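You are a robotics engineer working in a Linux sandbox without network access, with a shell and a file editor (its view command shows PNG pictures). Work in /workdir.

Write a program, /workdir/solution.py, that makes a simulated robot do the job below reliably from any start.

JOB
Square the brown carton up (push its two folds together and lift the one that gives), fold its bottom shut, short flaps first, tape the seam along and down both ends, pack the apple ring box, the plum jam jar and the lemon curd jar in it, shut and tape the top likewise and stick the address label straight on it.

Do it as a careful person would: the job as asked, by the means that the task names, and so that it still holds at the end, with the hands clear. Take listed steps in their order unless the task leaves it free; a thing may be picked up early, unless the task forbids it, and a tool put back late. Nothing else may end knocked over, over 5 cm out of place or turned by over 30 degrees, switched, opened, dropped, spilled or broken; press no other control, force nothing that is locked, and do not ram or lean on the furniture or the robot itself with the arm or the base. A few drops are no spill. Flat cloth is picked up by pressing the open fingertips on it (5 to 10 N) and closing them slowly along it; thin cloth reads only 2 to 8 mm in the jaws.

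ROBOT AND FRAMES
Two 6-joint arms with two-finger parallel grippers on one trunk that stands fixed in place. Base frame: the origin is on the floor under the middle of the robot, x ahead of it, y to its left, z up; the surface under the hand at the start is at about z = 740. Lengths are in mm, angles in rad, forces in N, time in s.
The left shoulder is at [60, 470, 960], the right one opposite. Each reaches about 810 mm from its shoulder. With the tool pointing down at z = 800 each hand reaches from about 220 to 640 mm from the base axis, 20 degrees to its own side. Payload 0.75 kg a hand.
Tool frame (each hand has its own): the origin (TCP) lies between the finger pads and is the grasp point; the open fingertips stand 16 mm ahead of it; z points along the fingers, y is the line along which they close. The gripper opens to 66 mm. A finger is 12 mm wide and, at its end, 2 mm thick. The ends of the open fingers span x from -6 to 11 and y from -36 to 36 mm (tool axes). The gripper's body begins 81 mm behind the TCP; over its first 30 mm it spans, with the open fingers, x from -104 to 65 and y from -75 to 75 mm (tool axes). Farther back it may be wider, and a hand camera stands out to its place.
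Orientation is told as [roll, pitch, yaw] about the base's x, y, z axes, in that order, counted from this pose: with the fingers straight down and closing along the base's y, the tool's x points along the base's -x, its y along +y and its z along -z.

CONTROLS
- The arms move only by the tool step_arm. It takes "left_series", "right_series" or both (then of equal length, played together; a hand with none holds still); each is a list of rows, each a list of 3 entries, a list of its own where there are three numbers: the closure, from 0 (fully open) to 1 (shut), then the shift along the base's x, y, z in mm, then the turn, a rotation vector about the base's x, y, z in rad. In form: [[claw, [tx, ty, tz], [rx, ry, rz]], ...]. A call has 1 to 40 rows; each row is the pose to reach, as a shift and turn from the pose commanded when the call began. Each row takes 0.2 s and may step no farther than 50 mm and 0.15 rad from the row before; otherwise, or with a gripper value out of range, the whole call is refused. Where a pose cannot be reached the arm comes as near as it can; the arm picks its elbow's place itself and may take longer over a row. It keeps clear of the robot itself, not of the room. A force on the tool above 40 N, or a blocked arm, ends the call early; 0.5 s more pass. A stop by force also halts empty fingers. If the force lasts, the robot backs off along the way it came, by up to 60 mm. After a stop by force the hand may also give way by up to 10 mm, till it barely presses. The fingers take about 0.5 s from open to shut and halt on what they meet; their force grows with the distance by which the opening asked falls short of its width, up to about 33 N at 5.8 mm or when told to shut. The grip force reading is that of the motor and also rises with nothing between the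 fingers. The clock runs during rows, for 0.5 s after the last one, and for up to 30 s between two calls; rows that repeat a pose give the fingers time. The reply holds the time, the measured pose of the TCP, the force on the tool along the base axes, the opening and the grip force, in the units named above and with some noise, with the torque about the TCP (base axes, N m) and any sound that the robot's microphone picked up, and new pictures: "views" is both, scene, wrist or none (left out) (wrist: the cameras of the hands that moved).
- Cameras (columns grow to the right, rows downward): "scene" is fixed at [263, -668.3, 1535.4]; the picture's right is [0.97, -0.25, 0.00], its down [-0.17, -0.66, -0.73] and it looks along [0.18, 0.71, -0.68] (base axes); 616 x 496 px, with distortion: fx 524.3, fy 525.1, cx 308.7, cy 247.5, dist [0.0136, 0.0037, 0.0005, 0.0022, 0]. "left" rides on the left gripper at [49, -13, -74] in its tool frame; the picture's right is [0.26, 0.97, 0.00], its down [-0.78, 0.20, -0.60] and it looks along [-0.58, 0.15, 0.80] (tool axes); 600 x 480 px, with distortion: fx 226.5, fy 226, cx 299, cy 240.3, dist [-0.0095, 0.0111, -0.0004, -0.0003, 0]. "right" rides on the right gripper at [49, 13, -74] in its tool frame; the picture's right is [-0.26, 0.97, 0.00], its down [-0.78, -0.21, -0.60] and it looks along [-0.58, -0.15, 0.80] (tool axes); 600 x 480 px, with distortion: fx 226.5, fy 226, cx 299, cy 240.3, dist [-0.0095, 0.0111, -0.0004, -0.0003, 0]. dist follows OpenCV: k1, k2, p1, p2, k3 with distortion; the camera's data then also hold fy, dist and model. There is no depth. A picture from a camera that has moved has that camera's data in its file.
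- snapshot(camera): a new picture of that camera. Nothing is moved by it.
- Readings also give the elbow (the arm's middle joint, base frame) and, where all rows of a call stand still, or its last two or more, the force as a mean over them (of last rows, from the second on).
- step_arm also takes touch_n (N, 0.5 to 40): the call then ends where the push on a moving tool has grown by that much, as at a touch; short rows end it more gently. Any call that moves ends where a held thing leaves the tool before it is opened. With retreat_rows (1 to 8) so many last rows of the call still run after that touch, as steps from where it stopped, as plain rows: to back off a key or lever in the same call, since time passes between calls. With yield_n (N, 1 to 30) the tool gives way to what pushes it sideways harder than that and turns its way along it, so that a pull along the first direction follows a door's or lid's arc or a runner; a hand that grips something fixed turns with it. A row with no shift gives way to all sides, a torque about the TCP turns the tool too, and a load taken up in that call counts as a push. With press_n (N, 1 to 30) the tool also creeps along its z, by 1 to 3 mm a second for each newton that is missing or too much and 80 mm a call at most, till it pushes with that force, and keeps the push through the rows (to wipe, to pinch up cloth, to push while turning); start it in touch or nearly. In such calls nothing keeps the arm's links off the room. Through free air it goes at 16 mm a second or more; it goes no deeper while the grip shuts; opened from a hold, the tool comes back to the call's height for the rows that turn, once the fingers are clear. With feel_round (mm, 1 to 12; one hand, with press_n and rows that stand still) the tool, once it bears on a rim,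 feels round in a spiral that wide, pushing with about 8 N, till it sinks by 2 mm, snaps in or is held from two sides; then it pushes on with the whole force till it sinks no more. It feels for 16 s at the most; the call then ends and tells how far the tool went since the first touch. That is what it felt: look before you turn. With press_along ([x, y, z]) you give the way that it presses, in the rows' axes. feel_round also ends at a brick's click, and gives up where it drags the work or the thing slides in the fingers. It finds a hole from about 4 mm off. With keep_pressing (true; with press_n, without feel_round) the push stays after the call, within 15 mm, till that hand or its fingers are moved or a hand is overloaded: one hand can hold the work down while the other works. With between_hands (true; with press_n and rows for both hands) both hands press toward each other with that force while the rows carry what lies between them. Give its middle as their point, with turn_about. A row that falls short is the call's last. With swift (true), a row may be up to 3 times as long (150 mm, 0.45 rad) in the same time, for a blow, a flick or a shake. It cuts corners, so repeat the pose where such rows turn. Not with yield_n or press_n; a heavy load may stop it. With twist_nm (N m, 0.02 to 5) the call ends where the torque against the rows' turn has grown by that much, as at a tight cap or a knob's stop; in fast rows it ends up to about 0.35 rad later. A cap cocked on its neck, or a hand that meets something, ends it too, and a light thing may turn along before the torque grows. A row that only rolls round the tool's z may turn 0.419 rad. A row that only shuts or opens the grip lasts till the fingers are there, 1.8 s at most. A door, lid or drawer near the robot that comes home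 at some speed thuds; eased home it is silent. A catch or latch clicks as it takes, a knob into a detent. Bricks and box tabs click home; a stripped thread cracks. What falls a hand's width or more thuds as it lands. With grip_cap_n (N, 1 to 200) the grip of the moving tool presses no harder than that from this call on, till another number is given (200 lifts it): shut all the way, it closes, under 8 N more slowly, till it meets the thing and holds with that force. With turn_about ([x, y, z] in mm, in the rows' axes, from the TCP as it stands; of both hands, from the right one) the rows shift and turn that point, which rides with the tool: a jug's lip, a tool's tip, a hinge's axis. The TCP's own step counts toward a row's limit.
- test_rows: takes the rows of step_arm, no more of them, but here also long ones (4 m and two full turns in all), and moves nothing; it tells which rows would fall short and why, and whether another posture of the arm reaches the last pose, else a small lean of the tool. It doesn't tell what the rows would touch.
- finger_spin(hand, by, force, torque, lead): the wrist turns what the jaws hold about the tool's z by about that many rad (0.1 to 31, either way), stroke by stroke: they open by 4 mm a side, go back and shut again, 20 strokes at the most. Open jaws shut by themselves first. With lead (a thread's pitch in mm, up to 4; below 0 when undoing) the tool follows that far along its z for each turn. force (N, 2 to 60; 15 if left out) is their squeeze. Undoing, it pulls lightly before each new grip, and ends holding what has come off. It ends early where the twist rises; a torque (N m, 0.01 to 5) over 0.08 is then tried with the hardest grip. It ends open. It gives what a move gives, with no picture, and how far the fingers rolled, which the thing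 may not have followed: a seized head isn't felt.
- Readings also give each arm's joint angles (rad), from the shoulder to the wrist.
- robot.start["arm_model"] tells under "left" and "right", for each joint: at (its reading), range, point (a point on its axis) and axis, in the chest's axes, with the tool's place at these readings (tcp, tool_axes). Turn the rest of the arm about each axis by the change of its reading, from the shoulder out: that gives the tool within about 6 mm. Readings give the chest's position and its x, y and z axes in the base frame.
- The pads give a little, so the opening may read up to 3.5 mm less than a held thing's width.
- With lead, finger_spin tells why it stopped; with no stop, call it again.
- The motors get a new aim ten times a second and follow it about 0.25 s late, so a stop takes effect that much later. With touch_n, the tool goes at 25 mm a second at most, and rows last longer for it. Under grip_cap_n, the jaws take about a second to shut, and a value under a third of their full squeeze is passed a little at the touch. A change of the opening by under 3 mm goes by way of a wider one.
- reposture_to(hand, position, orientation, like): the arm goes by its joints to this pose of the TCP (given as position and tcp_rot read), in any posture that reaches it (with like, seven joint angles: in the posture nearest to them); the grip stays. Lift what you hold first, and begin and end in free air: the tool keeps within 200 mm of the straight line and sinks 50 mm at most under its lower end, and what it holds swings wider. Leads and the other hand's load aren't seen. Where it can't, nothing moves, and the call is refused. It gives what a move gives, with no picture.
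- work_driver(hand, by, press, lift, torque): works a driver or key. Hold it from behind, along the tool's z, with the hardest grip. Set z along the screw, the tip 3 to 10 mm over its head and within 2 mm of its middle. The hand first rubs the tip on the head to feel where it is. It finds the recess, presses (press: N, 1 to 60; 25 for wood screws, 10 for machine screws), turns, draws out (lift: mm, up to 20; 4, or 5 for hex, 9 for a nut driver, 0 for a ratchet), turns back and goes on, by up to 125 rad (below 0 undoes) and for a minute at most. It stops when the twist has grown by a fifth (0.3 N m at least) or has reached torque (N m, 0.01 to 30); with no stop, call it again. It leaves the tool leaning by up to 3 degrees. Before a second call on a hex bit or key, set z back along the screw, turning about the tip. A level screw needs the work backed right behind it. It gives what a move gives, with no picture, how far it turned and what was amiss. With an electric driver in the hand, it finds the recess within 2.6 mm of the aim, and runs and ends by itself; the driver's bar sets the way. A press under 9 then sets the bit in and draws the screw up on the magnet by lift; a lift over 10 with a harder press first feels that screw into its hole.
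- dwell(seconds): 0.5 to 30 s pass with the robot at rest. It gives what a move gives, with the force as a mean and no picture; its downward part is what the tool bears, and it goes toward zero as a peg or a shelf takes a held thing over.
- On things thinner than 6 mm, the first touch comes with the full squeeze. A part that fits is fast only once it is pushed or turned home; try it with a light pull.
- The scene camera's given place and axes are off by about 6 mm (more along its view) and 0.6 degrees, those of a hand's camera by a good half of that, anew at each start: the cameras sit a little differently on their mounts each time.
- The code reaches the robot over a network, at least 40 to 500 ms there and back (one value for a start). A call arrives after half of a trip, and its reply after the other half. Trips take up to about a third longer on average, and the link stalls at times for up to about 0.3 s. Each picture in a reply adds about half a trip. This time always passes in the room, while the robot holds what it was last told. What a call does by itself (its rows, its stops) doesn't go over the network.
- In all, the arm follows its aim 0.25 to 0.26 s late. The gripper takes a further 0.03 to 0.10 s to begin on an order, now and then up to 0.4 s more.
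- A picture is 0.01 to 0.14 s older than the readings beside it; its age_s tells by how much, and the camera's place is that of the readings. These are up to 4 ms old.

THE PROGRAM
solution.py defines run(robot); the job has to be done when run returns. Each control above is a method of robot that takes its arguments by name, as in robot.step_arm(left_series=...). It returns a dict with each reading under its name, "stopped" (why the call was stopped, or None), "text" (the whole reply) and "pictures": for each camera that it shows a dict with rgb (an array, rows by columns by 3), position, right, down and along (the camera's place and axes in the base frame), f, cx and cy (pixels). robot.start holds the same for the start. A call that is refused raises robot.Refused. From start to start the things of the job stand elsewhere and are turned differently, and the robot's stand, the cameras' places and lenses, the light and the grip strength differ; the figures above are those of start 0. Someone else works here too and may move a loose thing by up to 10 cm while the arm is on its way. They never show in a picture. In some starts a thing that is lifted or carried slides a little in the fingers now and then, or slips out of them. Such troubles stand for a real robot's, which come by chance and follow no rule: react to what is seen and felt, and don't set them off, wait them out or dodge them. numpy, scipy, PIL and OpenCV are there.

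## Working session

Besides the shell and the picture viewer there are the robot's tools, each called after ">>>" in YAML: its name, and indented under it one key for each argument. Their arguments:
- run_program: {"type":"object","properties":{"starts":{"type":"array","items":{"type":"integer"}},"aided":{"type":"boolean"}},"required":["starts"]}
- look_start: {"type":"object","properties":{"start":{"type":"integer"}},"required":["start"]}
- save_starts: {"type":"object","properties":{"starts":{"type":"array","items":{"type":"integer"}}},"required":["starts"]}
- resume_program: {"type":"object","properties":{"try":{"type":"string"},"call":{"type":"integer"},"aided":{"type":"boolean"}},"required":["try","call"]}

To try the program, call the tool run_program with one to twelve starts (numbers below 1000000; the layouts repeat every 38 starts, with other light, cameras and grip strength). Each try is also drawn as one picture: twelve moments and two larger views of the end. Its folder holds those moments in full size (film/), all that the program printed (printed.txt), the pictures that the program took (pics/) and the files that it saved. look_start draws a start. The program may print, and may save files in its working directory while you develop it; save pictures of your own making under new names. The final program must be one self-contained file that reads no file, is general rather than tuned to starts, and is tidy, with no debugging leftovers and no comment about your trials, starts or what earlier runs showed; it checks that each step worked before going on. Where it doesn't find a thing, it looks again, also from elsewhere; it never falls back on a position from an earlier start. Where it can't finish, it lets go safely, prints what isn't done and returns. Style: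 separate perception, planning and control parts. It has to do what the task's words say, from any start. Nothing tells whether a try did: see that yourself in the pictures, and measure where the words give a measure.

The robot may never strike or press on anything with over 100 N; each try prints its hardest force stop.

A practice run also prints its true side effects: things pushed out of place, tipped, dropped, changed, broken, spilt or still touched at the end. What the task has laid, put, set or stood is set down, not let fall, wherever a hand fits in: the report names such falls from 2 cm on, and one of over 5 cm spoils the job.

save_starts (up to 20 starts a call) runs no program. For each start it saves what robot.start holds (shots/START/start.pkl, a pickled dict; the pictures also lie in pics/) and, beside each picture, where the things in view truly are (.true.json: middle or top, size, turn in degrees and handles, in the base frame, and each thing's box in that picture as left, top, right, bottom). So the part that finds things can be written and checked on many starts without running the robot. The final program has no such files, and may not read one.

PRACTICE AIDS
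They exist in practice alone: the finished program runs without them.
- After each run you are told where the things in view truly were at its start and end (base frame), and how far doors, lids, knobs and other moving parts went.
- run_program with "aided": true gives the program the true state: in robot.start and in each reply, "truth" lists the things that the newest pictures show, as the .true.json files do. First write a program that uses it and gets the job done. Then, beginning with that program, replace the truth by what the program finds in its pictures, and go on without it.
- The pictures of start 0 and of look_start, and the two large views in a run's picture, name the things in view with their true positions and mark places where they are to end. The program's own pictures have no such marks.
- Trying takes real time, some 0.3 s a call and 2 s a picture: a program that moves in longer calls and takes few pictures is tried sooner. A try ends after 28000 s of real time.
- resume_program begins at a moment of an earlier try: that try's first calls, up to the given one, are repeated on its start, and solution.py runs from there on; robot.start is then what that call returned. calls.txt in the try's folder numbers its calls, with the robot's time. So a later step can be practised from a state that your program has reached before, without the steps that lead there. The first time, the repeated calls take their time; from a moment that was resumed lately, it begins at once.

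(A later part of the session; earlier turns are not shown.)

```bash
cd /workdir; cat src/6_job.py
```

```text
# =============================================================================
# The job
# =============================================================================

EVERY_WAY = np.ones(3)
DEEP, RAD = 103, 70


def require(condition, complaint):
    if not condition:
        raise Trouble(complaint)


class Job:
    """The steps of the job, and the looks and moves that they share."""

    def __init__(self, robot):
        self.body = Body(robot)
        self.left, self.right = self.body.arms.values()
        self.scene = None
        self.in_hand = None    # the gun's pose in the right tool's frame, while it is held
        self.gun_home = None   # the place to which the gun goes back
        self.taken = None      # the arm that holds any other thing, and the pose at which it took it

    def steps(self):
        return [("find the things", self.survey),
                ("make room for the carton", self.make_room),
                ("square the carton up", self.square_up),
                ("stand the carton bottom up", self.roll),
                ("fold the bottom shut", self.fold_shut),
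                ("tape the bottom", self.tape),
                ("lay the carton down", self.roll),
                ("stand the carton upright", self.roll),
                ("pack the goods", self.pack_goods),
                ("fold the top shut", self.fold_shut),
                ("tape the top", self.tape),
                ("stick the label on", self.stick_label)]

    # ---- looking ------------------------------------------------------------

    def travel(self, arm, pose, *without, **options):
        self.body.travel(arm, pose, self.scene.solids(*without), **options)

    def space(self, arm, *without, closure=None):
        return self.body.space(arm, self.scene.solids(*without), closure)

    def pictures(self, *arms):
        return [self.body.snapshot(name) for name in ["scene"] + [arm.hand for arm in arms]]

    def rest(self, arm):
        """Draw a hand back to where it hides nothing and its camera has the work in view."""
        side = -arm.chain.sign
        pose = viewpoint(vec(105, -25 + 245 * side, 1085), vec(410, -90 + 100 * side, 820), -90 * side)
        self.travel(arm, pose, flipped=False, closure=0)

    def tour(self, arm, target, count, solids=None):
        """Pictures of a target from different sides."""
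        solids = solids or self.scene.solids()
        options = [option for distance in (330, 400)
                   for option in viewpoints(self.body.space(arm, solids, 0), target, distance, (8, 25, 42))]
        for _, pose in varied(options, arm.goal, count) if options else ():
            try:
                self.body.travel(arm, pose, solids, False, 0)
            except Unreachable:
                continue
            yield self.body.snapshot(arm.hand)

    def survey(self):
        """Calibrate the arms and cameras on the mat, and find the things round it."""
        first = self.pictures()
        mat = rough_mat(first)
        if mat is None:
            mat = rough_mat(self.pictures(self.left, self.right))
        require(mat is not None, "the mat is not in view")
        self.scene, views = Scene(mat), []
        unknown = [slab(0, 1000, -1200, 600, 830), slab(mat[0] + 200, 1000, mat[1] - 300, mat[1] + 300, 1005)]
        self.rest(self.right)
        for count in (6, 4):
            for arm in self.left, self.right:
                views += self.tour(arm, level(self.scene.mat, MAT), count, unknown)
                views += self.tour(arm, level(self.scene.mat - Y * 340 * arm.chain.sign, 780), 1, unknown)
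                self.rest(arm)
            views += self.pictures(self.left, self.right)
            errors, self.scene.mat, marks = calibrate(views + first, rough_mat(views + first))
            good = [view.name for view, found in zip(views, marks) if found > 60]
            if min(good.count(hand) for hand in HANDS) >= 5:
                break
        else:
            raise Trouble("the cameras could not be calibrated")
        self.body.calibrate(errors)
        for name in (FLAT_CARTON, GUN, LABEL, *GOODS):
            self.search(name, views)

    def find_anywhere(self, name, views, spare=0):
        middle, half = self.scene.region(name)
        return find(views, name, middle, half + spare, self.scene.mat)

    def search(self, name, views):
        """Find a thing anywhere on its part of the table, looking from more sides if need be."""
        place = self.find_anywhere(name, views)
        arm = self.right if name in (FLAT_CARTON, GUN) else self.left
        for count in 3, 5:
            if place is None:
                if not self.body.other(arm).push.any():
                    self.rest(self.body.other(arm))
                views = list(self.tour(arm, level(self.scene.region(name)[0], 780), count))
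                self.rest(arm)
                place = self.find_anywhere(name, views + self.pictures(), 100)
        require(place is not None, f"the {name} is not to be seen")
        self.scene.places[name] = place

    def find_near(self, name, views, half=25):
        return find(views, name, level(self.scene.places[name], 0), half, self.scene.mat)

    def look_again(self, name, *arms):
        """Find a thing anew from where the hands are; tells how far it is from where it was."""
        before, views = self.scene.places[name], self.pictures(*arms)
        place = self.find_near(name, views)
        if place is None:
            self.search(name, views)
            return np.inf
        self.scene.places[name] = place
        return gone(name, before, place)

    def shows_elsewhere(self, name, views, half=110):
        """Whether a thing is seen at another place, which is then noted; a hidden thing keeps its place."""
        place = self.find_near(name, views)
        if place is None:
            place = self.find_near(name, views, half)
        if place is None or gone(name, self.scene.places[name], place) < 12:
            return False
        self.scene.places[name] = place
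        return True

    def look_round(self):
        """Draw both hands back and see whether the things still are where they were."""
        self.rest(self.right)
        self.rest(self.left)
        views = self.pictures(self.left, self.right)
        for name in list(self.scene.places):
            self.shows_elsewhere(name, views)

    def look_at_carton(self, *arms, free=(), held=False):
        """Find the opened carton anew and tell how far it went; free hands may be moved for that.

        A carton that a hand holds cannot have gone far, so it keeps its place if it is hard to see.
        """
        before, views, best = self.scene.carton, self.pictures(*arms), (0, None)
        for span, arm in [(24, None), (45 if held else 120, None)] + [(120, arm) for arm in free]:
            if arm:
                views = list(self.tour(arm, before.middle, 2))
                self.rest(arm)
                views += self.pictures()
            carton, found = find_carton(views, before, span)
            best = max(best, (found.share * (found.count > 40), carton), key=lambda option: option[0])
            if best[0] > (0.5 if span < 40 else 0.46):
                break
        if best[0] > 0.41:
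            self.scene.carton = best[1]
        else:
            require(held, "the carton is not to be seen as it should be")
        return norm(np.subtract(self.scene.carton[:3], before[:3]))

    # ---- moving the goods ---------------------------------------------------

    def spaces(self, closure=0):
        return {arm.hand: self.space(arm, closure=closure) for arm in (self.left, self.right)}

    def reach_for(self, arm, name, toward, hold):
        """Bring the open hand just over one of the goods: the pose that grips it, or None if it has moved."""
        places = self.scene.places
        self.rest(self.body.other(arm))
        self.travel(arm, moved(grasp(name, places[name], toward, hold), Z * 70), flipped=False, closure=0, margin=20)
        if self.look_again(name, arm) > 12:
            return None
        if name == APPLES:
            toward += wrapped(places[name][2] - toward, 180)
        pose = grasp(name, places[name], toward, hold)
        arm.go(moved(pose, Z * 30), step=14)
        arm.settle(1)
        if self.shows_elsewhere(name, self.pictures(arm), 50):
            arm.shift(Z * 40)
            return None
        return pose

    def transfer(self, arm, name, toward, hold, bring):
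        """Take one of the goods and set it down at the pose over which it is brought; False if that failed."""
        pose = self.reach_for(arm, name, toward, hold)
        if pose is None:
            return False
        place = self.scene.places.pop(name)
        thing = solid(name, place)
        balls = [[*(thing.centre + thing.R[:, 0] * s - pose.p) @ pose.R, 44]
                 for s in ([-32, 0, 32] if name == APPLES else [0])]
        try:
            with suppress(Stopped):
                arm.go(pose, step=6)
                arm.grip(1)
            if not 40 < arm.gap < 56:
                raise Slipped(f"the {name} is not between the fingers")
            arm.carry(0.15, (thing.centre - pose.p) @ pose.R, balls, ZERO)
            self.taken = arm, pose
            arm.go(moved(pose, Z * 30), step=8)
            self.set_down(arm, bring())
            return True
        except Slipped:
            self.taken = None
            arm.grip(0)
            arm.shift(Z * 40)
            if not (self.scene.carton and self.scene.carton.is_under(arm.pose.p)):
                self.scene.places[name] = place
                self.look_again(name, arm)
            return False

    def set_down(self, arm, pose):
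        """Let a thing down and open the hand; if it has slid in the fingers, it may land early."""
        self.taken = None
        arm.let_go()
        with suppress(Stopped):
            arm.go(pose, step=4)
        arm.grip(0, hold=2, least=4)

    def carry(self, arm, pose, height):
        """Carry what is held to a pose, in straight lines by way of a height if that can be done."""
        space = self.space(arm)
        for extra, drawn_in in itertools.product((0, 50), (0, 40, 80)):
            way = [Pose(level(p + unit(FLAT * (arm.chain.shoulder - p)) * drawn_in, height + extra), R)
                   for p, R in (arm.aim, pose)]
            if space.bend_for([arm.aim] + way + [pose], -30, [False]) is False and space.bend_for(way, 8, [False]) is False:
                return arm.go(*way, pose, step=20)
        return self.travel(arm, pose, flipped=False, margin=15)

    def move(self, plan):
        """Move one of the goods on the table, unless it is not where the plan takes it to be."""
        def bring():
            self.carry(arm, moved(pose, Z * 30), 905)
            arm.settle(1.5, 1)
            return pose

        name, arm = plan.name, self.body.arms[plan.hand]
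        on_mat = (np.abs(plan.place - self.scene.mat)[:2] < MAT_HALF + 10).all()
        pose = moved(grasp(name, plan.place, plan.end_heading, plan.hold._replace(cant=0)), Z * 2 * on_mat)
        if self.transfer(arm, name, plan.start_heading, plan.hold, bring):
            arm.shift(Z * 70, step=12)
            self.scene.places[name] = plan.place
            self.look_again(name, arm)

    def pack_goods(self):
        """Pack with the right hand; the left one brings what is beyond its reach."""
        scene = self.scene
        for attempt in range(20):
            waiting = [name for name in GOODS if name in scene.places]
            if not waiting:
                return
            self.look_round()
            self.centre_carton(30)
            spaces = self.spaces()
            ready = {name: grasp_headings(scene, spaces[RIGHT], name, scene.places[name], PACKING_HOLD)
                     for name in waiting}
            name = next((name for name in waiting if ready[name]), None)
            if name is None:
                waiting.sort(key=lambda name: norm(scene.places[name][:2] - (310, 60)))
                plan = (first_move(scene, spaces, [(plan_relay, name) for name in waiting])
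                        or first_move(scene, spaces, [(plan_parking, name) for name in waiting]))
                require(plan, f"the {waiting[0]} is out of reach")
                self.move(plan)
            else:
                self.put_in(name, ready[name][0])
        raise Trouble("the goods could not be picked up")

    def put_in(self, name, toward):
        """Pack one of the goods: the box at the carton's near end, the jars side by side at the far one."""
        def over(inward, height):
            return in_carton(self.scene.carton, name, end, side, inward, height)

        def bring():
            self.carry(arm, over(20, 200), 1010)
            if self.look_at_carton(self.left, arm) > 1:
                arm.go(over(20, 200))
            arm.settle(1.5, 1)
            arm.go(over(12, 60), step=14)
            arm.go(over(1, 20), step=8)
            return over(0, -2)

        arm, end = self.right, -1 if name == APPLES else 1
        side = -1 if {JAM, CURD} & set(self.scene.places) == {name} else 1
        if self.transfer(arm, name, toward, PACKING_HOLD, bring):
            arm.go(over(4, 30), step=6)
            arm.go(over(19, 150), step=15)
            arm.shift(Z * 30)

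    # ---- squaring -----------------------------------------------------------

    def make_room(self):
        """Move the goods that are in the way, and slide the flat carton to where both hands reach it."""
        scene = self.scene
        for attempt in range(14):
            self.look_round()
            plan = plan_squaring(scene, self.spaces(0.4))
            require(plan, "there is no room to square the carton")
            if plan.hindering:
                choices = ([(plan_parking, name) for name in plan.hindering]
                           + [(plan_shunting, name) for name in GOODS if name not in plan.hindering])
                move = first_move(scene, self.spaces(), choices, plan.room)
                require(move, f"the {plan.hindering[0]} cannot be moved out of the way")
                self.move(move)
            elif plan.place is scene.places[FLAT_CARTON]:
                return
            else:
                self.slide_flat_carton(plan.place, plan.toward)
        raise Trouble("the flat carton is out of reach")

    def slide_flat_carton(self, goal, toward):
        """Press on the flat carton and draw it along, unless it is not where it was."""
        def on_top(place, height):
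            return {hand: [pose] for hand, pose in on_flat_carton(place, height, toward).items()}

        body, start = self.body, self.scene.places[FLAT_CARTON]
        arms = [body.arms[hand] for hand in on_top(start, 0)]
        for arm in arms:
            self.travel(arm, *on_top(start, 60)[arm.hand], flipped=False, closure=len(arms) - 1, margin=15)
        if self.look_again(FLAT_CARTON, self.left, self.right) > 12:
< truncated lines 325-567 >
...(over(0, RAD), n * 10), step=10, learn=EVERY_WAY)
        for angle in 2, 16, 32, 48, 62:
            if angle == 48:
                self.set_flaps({LEFT_FLAP: None})
                self.look_at_carton(left, right, held=True)
            body.go({LEFT: [over(angle, np.interp(angle, (16, 62), (RAD, 61)))], RIGHT: [right.aim]},
                    {LEFT: -n * 4 * cos(angle) - Z * 5, RIGHT: n * 2.5 * cos(angle) - Z * 18}, step=8)
            left.trim = np.clip(left.trim + 0.6 * left.miss(), -15, 15)
        require(norm(left.miss()) < 20, "the left flap does not fold")
        body.go({LEFT: [over(*stage) for stage in ((68, 60), (74, 59), (80, 58), (86, 57))],
                 RIGHT: [moved(right.aim, Z * up - n * back) for up, back in ((20, 15), (45, 19), (72, 22), (100, 25))]},
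                {LEFT: -Z * 8, RIGHT: ZERO}, step=7)
        left.trim = left.trim * FLAT
        left.go(over(90, 57), push=-Z * 20, least=3)
        self.set_flaps({NEAR_FLAP: None, FAR_FLAP: None, LEFT_FLAP: 93})
        require(left.tip[2] < self.scene.carton.rim[2] + 45, "the left flap is not down")

    def fold_right_flap(self):
        right = self.right

        def over(angle, inward):
            c = self.scene.carton
            return tip(behind_flap(c.rim - c.n * (106 - inward), c.n, 66, angle), lean(c.n, 35))

        n = self.scene.carton.n
        self.travel(right, moved(over(0, 0), -n * 31 + Z * 4), flipped=False, closure=0.4)
        self.look_at_carton(self.left, right, held=True)
        for stage in (0, 0), (15, 3), (30, 5), (45, 5), (60, 5):
            right.go(over(*stage), push=n * 3 - Z * 2, step=8, learn=EVERY_WAY, most=15)
        for angle in 75, 88:
            right.go(over(angle, 5), push=-Z * 6, step=8, learn=EVERY_WAY, most=15)
        require(right.tip[2] < self.scene.carton.rim[2] + 15, "the right flap is not down")
        self.set_flaps(dict(enumerate(SHUT)))

    def hand_over(self):
        """Put the left fingertips on both long flaps, near the robot, and free the right hand."""
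        left, right = self.left, self.right
        self.look_at_carton(left, right, held=True)
        carton = self.scene.carton
        n, R = carton.n, lean(heading(carton.yaw - 35), 50)
        point = carton.rim - carton.e * 32 - n * 2 + Z * 8
        left.trim = ZERO
        left.go(moved(left.aim, Z * 75 + n * 25), push=ZERO, step=12)
        above = tip(point + n * 45 + Z * 85, R)
        left.go(steeper_between(left.aim, above), above)
        for aside, up in (28, 56), (12, 28), (0, 5):
            left.go(tip(point + n * aside + Z * up, R), push=-Z * 3, step=8, learn=EVERY_WAY)
        left.trim = left.trim * FLAT
        left.go(tip(point - Z * 4, R), push=-Z * 22, least=3)
        right.go(moved(right.aim, Z * 80 - n * 40), push=ZERO, step=12)
        require(left.tip[2] < carton.rim[2] + 16, "the long flaps are not down")

    # ---- taping -------------------------------------------------------------

    def tape(self):
        """Tape the upper seam, with a fresh grip on the gun for each try, and put the gun back."""
        arm, taped = self.right, False
        self.gun_home = None
        for attempt in range(6):
            try:
                if self.take_gun() and not taped:
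                    taped = self.run_tape()
                self.put_gun_back()
                if taped:
                    break
            except Slipped:
                self.in_hand = None
                arm.grip(0.3)
                arm.shift(Z * 50)
                self.look_again(GUN, arm)
        require(taped, "the tape does not run unbroken from end to end")
        self.rest(self.left)
        self.rest(self.right)
        self.look_at_carton(self.left, self.right)

    def reach_for_gun(self):
        """Bring the open hand just over the gun's handle; tells the pose that grips it."""
        def grip():
            return at_gun(arm.chain, self.scene.places[GUN], inverse(GUN_GRIP))

        arm = self.right
        for attempt in range(5):
            self.travel(arm, moved(grip(), Z * 70), flipped=False, closure=0.3, margin=20)
            if self.look_again(GUN, arm) < 12 and trace(arm.chain, [arm.aim, grip()], False) is not None:
                arm.go(moved(grip(), Z * 35), step=12, learn=EVERY_WAY)
                if not self.shows_elsewhere(GUN, self.pictures(arm), 50):
                    return grip()
                arm.shift(Z * 35)
        raise Trouble("the tape gun does not stay in its place")

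    def take_gun(self):
        """Pick the gun up; False if it sits badly in the hand."""
        arm, pose = self.right, self.reach_for_gun()
        with suppress(Stopped):
            arm.go(pose, step=8)
            arm.settle(1)
        arm.grip(1)
        self.hold_gun(inverse(GUN_GRIP))
        arm.shift(Z * 25, step=6)
        if self.gun_home is None:
            self.gun_home = self.scene.places[GUN]
        seated = self.gun_is_seated()
        arm.shift(Z * 45, step=15)
        return seated

    def hold_gun(self, in_hand):
        balls = np.array([(34, 10, 0, 58), (*ROLLER, 30), (100, -35, 0, 30), (-130, -16, 0, 22), (-90, -16, 0, 22)])
        balls[:, :3] = in_hand.p + balls[:, :3] @ in_hand.R.T
        self.in_hand = in_hand
        self.right.carry(0.3, in_hand.p + in_hand.R @ vec(30, -5, 0), balls, in_hand.p + in_hand.R @ ROLLER)

    def look_at_gun(self):
        """Measure how the gun sits in the hand; False if it is not to be seen there."""
        in_hand = find_gun_in_hand(self.body.snapshot(RIGHT), self.in_hand)
        if in_hand is not None:
            self.hold_gun(in_hand)
        return in_hand is not None

    def gun_is_seated(self):
        if not (15 < self.right.gap < 30 and self.look_at_gun()):
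            return False
        p, R = inverse(self.in_hand)
        return norm(p - GUN_GRIP.p) < 12 and np.degrees(norm(spin_of(R @ GUN_GRIP.R.T))) < 13

    def put_gun_back(self):
        arm = self.right
        self.look_at_gun()
        if self.gun_home is not None:
            self.scene.places[GUN] = self.gun_home
        self.travel(arm, moved(at_gun(arm.chain, self.scene.places[GUN], self.in_hand), Z * 70), GUN, flipped=False)
        self.look_at_gun()
        pose = at_gun(arm.chain, self.scene.places[GUN], self.in_hand)
        arm.go(moved(pose, Z * 20), step=15, learn=EVERY_WAY)
        arm.lower(pose)
        arm.grip(0.3)
        self.in_hand = None
        arm.shift(Z * 70, step=15)
        if self.look_again(GUN, arm) > 30:
            raise Slipped("the tape gun is not back in its place")

    def roller_at(self, along, up, slant):
        """Pose that has the roller's axis that far along the seam and above it."""
        carton = self.scene.carton
        R = gun_axes(carton, slant)
        return compose(Pose(carton.rim + carton.e * along + Z * (2 + up) - R @ ROLLER, R), inverse(self.in_hand))

    def roll_to(self, along, up, slant, facing=None, force=0, drag=0, **options):
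        """Move the roller, pressing on a face whose normal is that far from the upright."""
        arm, carton = self.right, self.scene.carton
        normal = ZERO if facing is None else carton.e * sin(facing) + Z * cos(facing)
        load = normal * force - np.cross(normal, carton.n) * drag
        across = gun_axes(carton, slant) @ unit(vec(36, 180, 0))
        give = 0.55 * load + 2.9 * across * (across @ load)
        arm.go(moved(self.roller_at(along, up, slant), -give), push=-load, **{"step": 5, **options})
        miss = arm.miss()
        miss = miss - normal * (normal @ miss) if facing in (None, 0, 90, -90) else carton.n * (carton.n @ miss)
        arm.trim = np.clip(arm.trim + 0.7 * miss, -15, 15)

    def roll_along(self, start, end, facing, force):
        """Roll from one place (along, up, slant) to another; tells what was heard of the tape: rips and snaps."""
        heard = len(self.body.sounds)
        for place in np.linspace(start, end, 2 + int(norm(np.subtract(end, start)[:2]) / 9.5))[1:]:
            self.roll_to(*place, facing, force, 2)
        return [sound for sound in self.body.sounds[heard:] if sound in ("rip", "snap")]

    def step_aside(self):
        """Move the left fingertips, if they still are on the seam, to the left flap's crease."""
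        left, carton = self.left, self.scene.carton
        if (left.tip - carton.rim) @ carton.n > 35:
            return
        aside = tip(carton.rim + carton.n * 62 - carton.e * 10 + Z * 2, lean(heading(carton.yaw - 75), 50))
        left.go(moved(left.aim, Z * 30), push=ZERO, least=2)
        left.trim = ZERO
        left.go(steeper_between(left.aim, moved(aside, Z * 35)), moved(aside, Z * 35), closure=1, step=15, learn=FLAT)
        left.go(aside, push=-Z * 18, step=8)

    def run_tape(self):
        """Lay tape up the far wall, along the seam and down the near wall; True if it went on in one piece."""
        arm, sounds, roll_to, roll_along = self.right, self.body.sounds, self.roll_to, self.roll_along
        self.travel(arm, self.roller_at(145, 30, 0), GUN, flipped=False, margin=20)
        if not self.gun_is_seated():
            return False
        self.look_at_carton(self.left, arm, held=True)
        arm.go(self.roller_at(135, -50, 0), step=10, learn=EVERY_WAY)
        roll_to(126, -50, 0)
        roll_to(120.5, -50, 0, 90, 6, least=4, hold=3)
        far_wall = roll_along((120.5, -50, 0), (120.5, -4, 0), 90, 6)
        sounds.clear()
        roll_to(121, 8, 0, 90, 1, 2, least=3)
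        roll_to(118, 24, -2, least=3)
        self.look_at_gun()
        roll_to(98, 22, -4, least=3)
        roll_to(98, 12, -4, 0, 10, least=3)
        if "rip" not in roll_along((98, 12, -4), (56, 12, -6), 0, 10):
            roll_to(90, 60, -4)
            return False
        self.step_aside()
        roll_along((56, 12, -6), (-94, 12, -10), 0, 10)
        roll_to(-108, 13, -22, 0, 5, 2, least=3)
        roll_to(-130, 10, -42, least=3)
        roll_to(-132, -10, -58, least=3)
        self.look_at_gun()
        roll_to(-120.5, -10, -58, -90, 6, 2, least=4)
        whole = "snap" not in sounds
        near_wall = roll_along((-120.5, -10, -58), (-120.5, -56, -59), -90, 6)
        sounds.clear()
        for stage in (-120.5, -56, -50), (-120.5, -56, -44), (-121.5, -56, -38):
            if "snap" not in sounds:
                roll_to(*stage, -90, 6)
        roll_to(-145, -56, -46)
        arm.go(self.roller_at(-150, 50, -46), step=10)
        if not (whole and far_wall[-1:] == near_wall[:1] == ["rip"]
                and seam_is_taped(self.pictures(self.left), self.scene.carton)):
            return False
        self.left.go(moved(self.left.aim, vec(0, 60, 70)), push=ZERO)
        return True

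    # ---- labelling ----------------------------------------------------------

    def take_label(self):
        """Pinch the label's free end and pull it off its feeder; tells from how far aside the hand came."""
        left, places = self.left, self.scene.places
        for attempt in range(4):
            self.rest(self.right)
            self.search(LABEL, list(self.tour(left, level(places[LABEL], 815), 1)) + self.pictures())
            plan = plan_label(self.space(left, LABEL, closure=0.6), places[LABEL])
            require(plan, "the label is out of reach")
            above, near, grip, *pulls = label_way(places[LABEL], *plan)
            self.travel(left, above, flipped=True, closure=0.6, margin=15)
            if not self.shows_elsewhere(LABEL, self.pictures(self.right)):
                break
        else:
            raise Trouble("the label does not stay in its place")
        left.go(near, step=8)
        left.settle()
        left.go(grip, step=6)
        left.settle()
        left.grip(1)
        self.taken = left, grip
        left.go(*pulls, step=6)
        return plan[1]

    def stick_label(self):
        """Lay the label along the left top flap with the left hand and dab it down with the right one."""
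        def over(along, up):
            c = scene.carton
            return label_grip(c.rim + c.n * 41 + c.e * along + Z * (2 + up), c.e, 17, aside)

        scene, left, right = self.scene, self.left, self.right
        self.centre_carton(25)
        for attempt in range(3):
            aside = self.take_label()
            self.travel(left, over(-28, 75), flipped=True)
            if self.find_near(LABEL, self.pictures(right), 110) is None:
                break
        else:
            raise Trouble("the label does not come off its feeder")
        self.look_at_carton(right, held=True)
        left.go(over(-28, 70))
        left.settle(1)
        for stage in (-29, 50), (-34, 35), (-38, 20), (-40, 11):
            left.go(over(*stage), step=5, learn=EVERY_WAY)
        carton = scene.carton

        def dab(along, across=0):
            pose = tip(carton.rim + carton.n * (41 + across) + carton.e * along + Z * 2, lean(carton.n, 20))
            right.go(moved(pose, Z * 14), step=12, learn=FLAT)
            right.go(pose, push=-Z * 8, step=4, least=3)
            right.go(moved(pose, Z * 14), push=ZERO, least=2)

        self.travel(right, tip(carton.rim + carton.n * 41 + carton.e * 42 + Z * 40, lean(carton.n, 20)), closure=1)
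        dab(42)
        dab(10)
        left.grip(0.85, hold=3)
        self.taken = None
        left.shift(-carton.e * 8 + Z, -carton.e * 25 + Z * 5, step=4)
        left.shift(-carton.e * 5 + Z * 60 + carton.n * 50)
        self.rest(left)
        for spot in (-20, 0), (-48, 24), (-48, -24), (48, -24), (48, 24):
            dab(*spot)
        right.shift(Z * 60)
        views = list(self.tour(right, carton.rim, 1))
        self.rest(right)
        stuck = find(views + self.pictures(), STUCK_LABEL, carton.rim, 80, scene.mat)
        require(stuck is not None, "the label is not to be seen on the carton")
        require(abs(wrapped(stuck[2] - carton.yaw, 180)) < 8, "the label is not straight")

    def give_up(self):
        """Put back what is held and draw both hands away, as far as that can be done."""
        def lift(arm):
            arm.go(moved(arm.pose, Z * 60), push=ZERO, step=10)

        def put_back(arm, pose):
            self.travel(arm, moved(pose, Z * 40))
            self.set_down(arm, pose)
            lift(arm)

        moves = [lambda: lift(self.right), lambda: lift(self.left),
                 lambda: self.in_hand and self.put_gun_back(), lambda: self.taken and put_back(*self.taken),
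                 lambda: self.rest(self.right), lambda: self.rest(self.left)]
        for move in moves if self.scene else ():
            with suppress(Trouble, self.body.robot.Refused):
                move()


def run(robot):
    job = Job(robot)
    steps = job.steps()
    for i, (_, step) in enumerate(steps):
        try:
            step()
        except (Trouble, robot.Refused) as trouble:
            print(f"Stopped: {trouble}. Not done: {', '.join(what for what, _ in steps[i:])}.")
            return job.give_up()
    print("The carton is packed, taped and labelled.")
```

```bash
cd /workdir; sed -n 322,570p src/6_job.py
```

```text
        for arm in arms:
            self.travel(arm, *on_top(start, 60)[arm.hand], flipped=False, closure=len(arms) - 1, margin=15)
        if self.look_again(FLAT_CARTON, self.left, self.right) > 12:
            return
        start = self.scene.places[FLAT_CARTON]
        body.go(on_top(start, 8), step=15)
        body.go(on_top(start, 0), {arm.hand: -Z * 7 for arm in arms}, least=4)
        pushes = {arm.hand: unit_rows(on_top(goal, 0)[arm.hand][0].p - arm.aim.p) * 2.5 - Z * 7 for arm in arms}
        for share in (0.3, 0.6, 0.85, 1):
            body.go(on_top(start + (goal - start) * share, 0), pushes, step=6, least=3, learn=FLAT)
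        body.go({arm.hand: [Pose(arm.pose.p - arm.trim, arm.aim.R)] for arm in arms},
                {arm.hand: ZERO for arm in arms}, least=3)
        body.go({arm.hand: [moved(arm.aim, Z * 60)] for arm in arms})
        self.scene.places[FLAT_CARTON] = goal
        for arm in arms:
            self.rest(arm)
        self.look_again(FLAT_CARTON, self.left, self.right)

    def reach_for_folds(self):
        for attempt in range(5):
            self.make_room()
            for arm, pose in zip((self.left, self.right), at_folds(self.scene.places[FLAT_CARTON], 16, 70)):
                self.travel(arm, pose, flipped=False, closure=0.4, margin=15)
            if self.look_again(FLAT_CARTON, self.left, self.right) < 8:
                return
        raise Trouble("the flat carton does not stay in its place")

    def square_up(self):
        """Open the flat carton past square, so that it springs back to it, and leave it on a short wall."""
        body, scene, left, right = self.body, self.scene, self.left, self.right

        def squeeze(crease, u, opened, rocked, force, *tilts):
            *poses, line = squeezing(crease, u, opened, rocked, tilts)
            body.go({LEFT: poses[:1], RIGHT: poses[1:]}, {LEFT: line * force, RIGHT: -line * force}, step=10)

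        for height, force in (0, 16), (1.5, 17), (-1.5, 18), (3, 19), (0, 20), (-3, 20):
            self.reach_for_folds()
            place = scene.places[FLAT_CARTON]
            u = heading(place[2])
            crease = level(place, MAT) + u * 25
            self.lift_fold(place, 6.8 + height, force)
            squeeze(crease, u, 35, 3, 11, 15, 40)
            if 355 < norm(left.tip - right.tip) < 373:
                break
            body.go({LEFT: [at_folds(place, 3, 0)[0]], RIGHT: [at_folds(place, 2, 9)[1]]}, step=8)
            body.go({hand: [pose] for hand, pose in zip(HANDS, at_folds(place, 14, 10))},
                    {LEFT: ZERO, RIGHT: ZERO}, least=3)
            body.go({hand: [pose] for hand, pose in zip(HANDS, at_folds(place, 16, 70))})
        else:
            raise Trouble("the fold does not give")
        del scene.places[FLAT_CARTON]
        for stage in (50, 10, 9, 18, 35), (70, 27, 7, 23, 35), (100, 43, 6, 42, 38), (135, 58, 8, 58, 46):
            squeeze(crease, u, *stage)
        require(norm(left.tip - right.tip) < 185, "the carton slipped from between the hands")
        nearest = min(footprint(solid(name, scene.places[name]))[:, 1].min() for name in GOODS)
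        spot = scene.spot(0)
        goal = vec(spot[0], min(spot[1] + 80, nearest - 62), MAT)
        for at, along in (crease + Z * 20, u), (goal + Z * 20, -Y), (goal, -Y):
            squeeze(at, along, 135, 58, 8, 58, 46)
        for stage in (125, 68, 3, 60, 52), (110, 75, 2, 60, 55), (100, 78, 0, 60, 55):
            squeeze(goal, -Y, *stage)
        right.shift(-Y * 35, step=10)
        body.go({LEFT: [moved(left.aim, vec(0, 35, 15))], RIGHT: [moved(right.aim, vec(0, -10, 60))]}, step=10)
        body.go({LEFT: [moved(left.aim, vec(-20, 60, 50))], RIGHT: [moved(right.aim, vec(-20, -50, 90))]})
        scene.carton = Carton(goal[0] - 3, goal[1] - 84, 0, 8, 0, OPEN, OPEN)

    def lift_fold(self, place, height, force):
        """Push the folds together, the right fingertips in the crack of theirs, and lift that one."""
        body, left, right = self.body, self.left, self.right
        u = heading(place[2])
        body.go({hand: [pose] for hand, pose in zip(HANDS, at_folds(place, 13, 20))}, step=15, learn=FLAT)
        body.go({LEFT: [at_folds(place, 6, -4)[0]], RIGHT: [at_folds(place, 8, height)[1]]}, step=6)
        right.settle(0.6)
        body.go({LEFT: [at_folds(place, 3, -4)[0]], RIGHT: [at_folds(place, 2, height)[1]]},
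                {LEFT: u * 6, RIGHT: -u * 8}, least=4)
        for angle, share in (4, 0.75), (8, 1):
            line = u * cos(angle) + Z * sin(angle)
            fold = level(place, MAT + height) - u * 185 + line * 372
            body.go({LEFT: [left.aim], RIGHT: [tip(fold, right.aim.R)]},
                    {LEFT: u * force * share * 0.7, RIGHT: -line * force * share}, step=8)

    # ---- moving the opened carton -------------------------------------------

    def reach_for_walls(self, poses_for, flipped, closure):
        """Bring both hands near the long walls, to poses that follow the carton as it is seen."""
        for attempt in range(4):
            for hand, pose in poses_for(self.scene.carton).items():
                self.travel(self.body.arms[hand], pose, flipped=flipped, closure=closure, margin=20)
            if self.look_at_carton(self.left, self.right) < 10:
                return
        raise Trouble("the carton does not stay in its place")

    def clamp(self, poses, n, force, **options):
        self.body.go({hand: [step[hand] for step in poses] for hand in HANDS},
                     {LEFT: -n * force, RIGHT: n * force}, **options)

    def trim_together(self, mask):
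        """Trim away what both hands miss in the mean, which leaves their squeeze as it is."""
        miss = (self.left.miss() + self.right.miss()) / 2
        for arm in self.left, self.right:
            arm.trim = np.clip(arm.trim + mask * miss, -25, 25)

    def roll(self):
        """Clamp the carton by its long walls and roll it a quarter turn away from the robot."""
        rolls = self.scene.carton.rolls
        ahead, above, first, last_tilt = ((0, 42, -90, 65), (-5, 15, -80, 50), (-18, 50, -90, 42))[rolls]

        def hold(carton):
            return carton.middle + carton.e * ahead + Z * above

        def wall(carton):
            return 82 + (0 if rolls % 2 else 100 * abs(sin(carton.skew)))

        if rolls == 1:
            self.centre_carton(45)
        else:
            self.look_at_carton(self.left, self.right, free=(self.right, self.left))
        self.reach_for_walls(lambda c: clamping(hold(c) + Z * 30, c.yaw, first, wall(c) + 36, 65), True, 0.2)
        carton = self.scene.carton
        after = Carton(*self.scene.spot(rolls + 1), 0, rolls + 1, carton.bottom, carton.top)
        start = hold(carton)
        end = after.middle + after.e * above - Z * ahead
        self.clamp([clamping(start, carton.yaw, first, wall(carton) + 18, 65)], carton.n, 0, step=15)
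        self.trim_together(EVERY_WAY)
        self.clamp([clamping(start, carton.yaw, first, 82, 65)], carton.n, 0, step=8)
        self.clamp([clamping(start, carton.yaw, first, 82, 65)], carton.n, 7, least=4)
        require(150 < norm(self.left.tip - self.right.tip) < 190, "the carton is not between the hands")

        def rolled(share, height):
            return clamping(level(start + (end - start) * share, height), carton.yaw + (after.yaw - carton.yaw) * share,
                            first + 90 * share, 82, 65 + (last_tilt - 65) * share)

        top = 945 if rolls else 955
        self.clamp([rolled(i / 9, top + min(0, end[2] + 40 - top) * max(0, i - 5) / 4) for i in range(10)],
                   after.n, 7, step=12)
        for height in range(32, -33, -8):
            self.trim_together(FLAT * (height > 10))
            self.clamp([rolled(1, end[2] + height)], after.n, 7, step=6)
            borne = -(self.left.miss()[2] + self.right.miss()[2]) / 2
            if height == 32:
                unborne = borne
            elif borne - unborne > 4:
                break
        self.clamp([rolled(1, end[2] + height + 5)], after.n, 0, least=3)
        self.scene.carton = after
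        self.leave_walls()

    def leave_walls(self):
        e, n = self.scene.carton.e, self.scene.carton.n
        for out, shift, step in (28, ZERO, 8), (45, Z * 70 - e * 10, 25):
            self.body.go({LEFT: [moved(self.left.aim, shift + n * out)],
                          RIGHT: [moved(self.right.aim, shift - n * out)]}, step=step)

    def centre_carton(self, tolerance):
        """Find the standing carton and, if it is too far off, slide it to the work spot between both hands."""
        def hold(carton, up=0, half_gap=82):
            return clamping(carton.middle + Z * (up + (-25 if carton.rolls == 1 else 25)), carton.yaw, 0, half_gap, 50)

        goal = self.scene.spot(self.scene.carton.rolls)
        for attempt in range(4):
            self.look_at_carton(self.left, self.right, free=(self.right, self.left))
            off = goal - self.scene.carton[:3]
            if norm(off[:2]) < tolerance and abs(off[2]) < tolerance / 3:
                return
            self.reach_for_walls(lambda c: hold(c, 30, 125), False, 0)
            start = carton = self.scene.carton
            self.clamp([hold(carton, 0, 100)], carton.n, 0, step=15)
            self.clamp([hold(carton)], carton.n, 6, step=5)
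            for share in (0.3, 0.6, 0.9, 1, 1):
                carton = Carton(*(start[:3] + (goal - start[:3]) * share), *start[3:])
                self.clamp([hold(carton)], carton.n, 6, step=8)
                self.trim_together(EVERY_WAY * 0.7)
            self.clamp([hold(carton)], carton.n, 0, least=3)
            self.scene.carton = carton
            self.leave_walls()
        raise Trouble("the carton could not be moved to where the hands reach it")

    # ---- folding ------------------------------------------------------------

    def set_flaps(self, angles):
        self.scene.carton = self.scene.carton.with_flaps(angles)

    def fold_shut(self):
        """Fold the upper flaps in, short ones first; the left hand ends holding both long ones."""
        self.centre_carton(22)
        self.fold_near_flap()
        self.fold_far_flap()
        self.fold_left_flap()
        self.fold_right_flap()
        self.hand_over()

    def fold_near_flap(self):
        """Fold the near flap and press on it; the right hand backs the carton up at the far flap."""
        body, left, right = self.body, self.left, self.right
        for attempt in range(4):
            carton = self.scene.carton
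            self.travel(left, moved(at_near_flap(carton, 0), Z * 5 - carton.e * 35), flipped=False, closure=1)
            self.travel(right, moved(at_far_flap(carton, 0, 55), Z * 50 + carton.e * 15), flipped=False, closure=0)
            if self.look_at_carton(left, right) < 10:
                break
            self.rest(right)
            self.centre_carton(22)
        carton = self.scene.carton
        e = carton.e
        body.go({LEFT: [moved(at_near_flap(carton, 0), -e * 10)], RIGHT: [moved(at_far_flap(carton, 0, 55), e * 12)]},
                step=8, learn=EVERY_WAY)
        for near, far, force in (0, 0, 0), (14, 12, 4), (30, 24, 4), (46, 32, 3.5), (60, 34, 2.5), (74, 32, 1.5):
            body.go({LEFT: [at_near_flap(carton, near)], RIGHT: [at_far_flap(carton, far, 55)]},
                    {LEFT: e * force - Z * 6 * sin(near), RIGHT: -e * force}, step=8, learn=EVERY_WAY * (near < 65))
        left.trim = left.trim * FLAT
        body.go({LEFT: [at_near_flap(carton, 95)], RIGHT: [at_far_flap(carton, 24, 55)]},
                {LEFT: -Z * 20, RIGHT: ZERO}, step=4)
        self.set_flaps({NEAR_FLAP: 103, FAR_FLAP: None})
        require(left.tip[2] < carton.rim[2] + 5, "the near flap is not down")
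        right.shift(e * 18 + Z * 20, step=10)

    def fold_far_flap(self):
        """Fold the far flap with one right finger; the other one comes to rest on the near flap."""
        left, right = self.left, self.right
        self.look_at_carton(left, right, held=True)
        carton = self.scene.carton
        e = carton.e
        right.trim = ZERO
        for clear in 22, 10:
            right.go(moved(at_far_flap(carton, 14), e * clear), step=8, learn=EVERY_WAY)
        for angle in 16, 30, 44, 58, 72, 84:
            right.go(at_far_flap(carton, angle), push=-3 * (e * cos(angle) + Z * sin(angle)),
                     step=8, learn=EVERY_WAY, most=12)
        right.trim = right.trim * FLAT
        right.go(at_far_flap(carton, DEEP), push=-Z * 18, step=4, least=3)
        self.set_flaps({FAR_FLAP: 103})
        require(right.tip[2] < carton.rim[2] + 5, "the far flap is not down")
        left.go(moved(left.aim, Z * 35 - e * 30), push=ZERO, step=8)
        left.shift(Z * 40 - e * 70)

    def fold_left_flap(self):
        """Push the left flap over with one finger, which then stays on it, and draw the right hand out."""
        body, left, right = self.body, self.left, self.right

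        def over(angle, radius):
            return at_left_flap(self.scene.carton, angle, radius)

        n = self.scene.carton.n
        self.travel(left, moved(over(0, RAD), n * 30 + Z * 16), flipped=False, closure=0, margin=15)
        self.look_at_carton(left, right, held=True)
        left.go(moved(over(0, RAD), n * 10), step=10, learn=EVERY_WAY)
        for angle in 2, 16, 32, 48, 62:
            if angle == 48:
                self.set_flaps({LEFT_FLAP: None})
```

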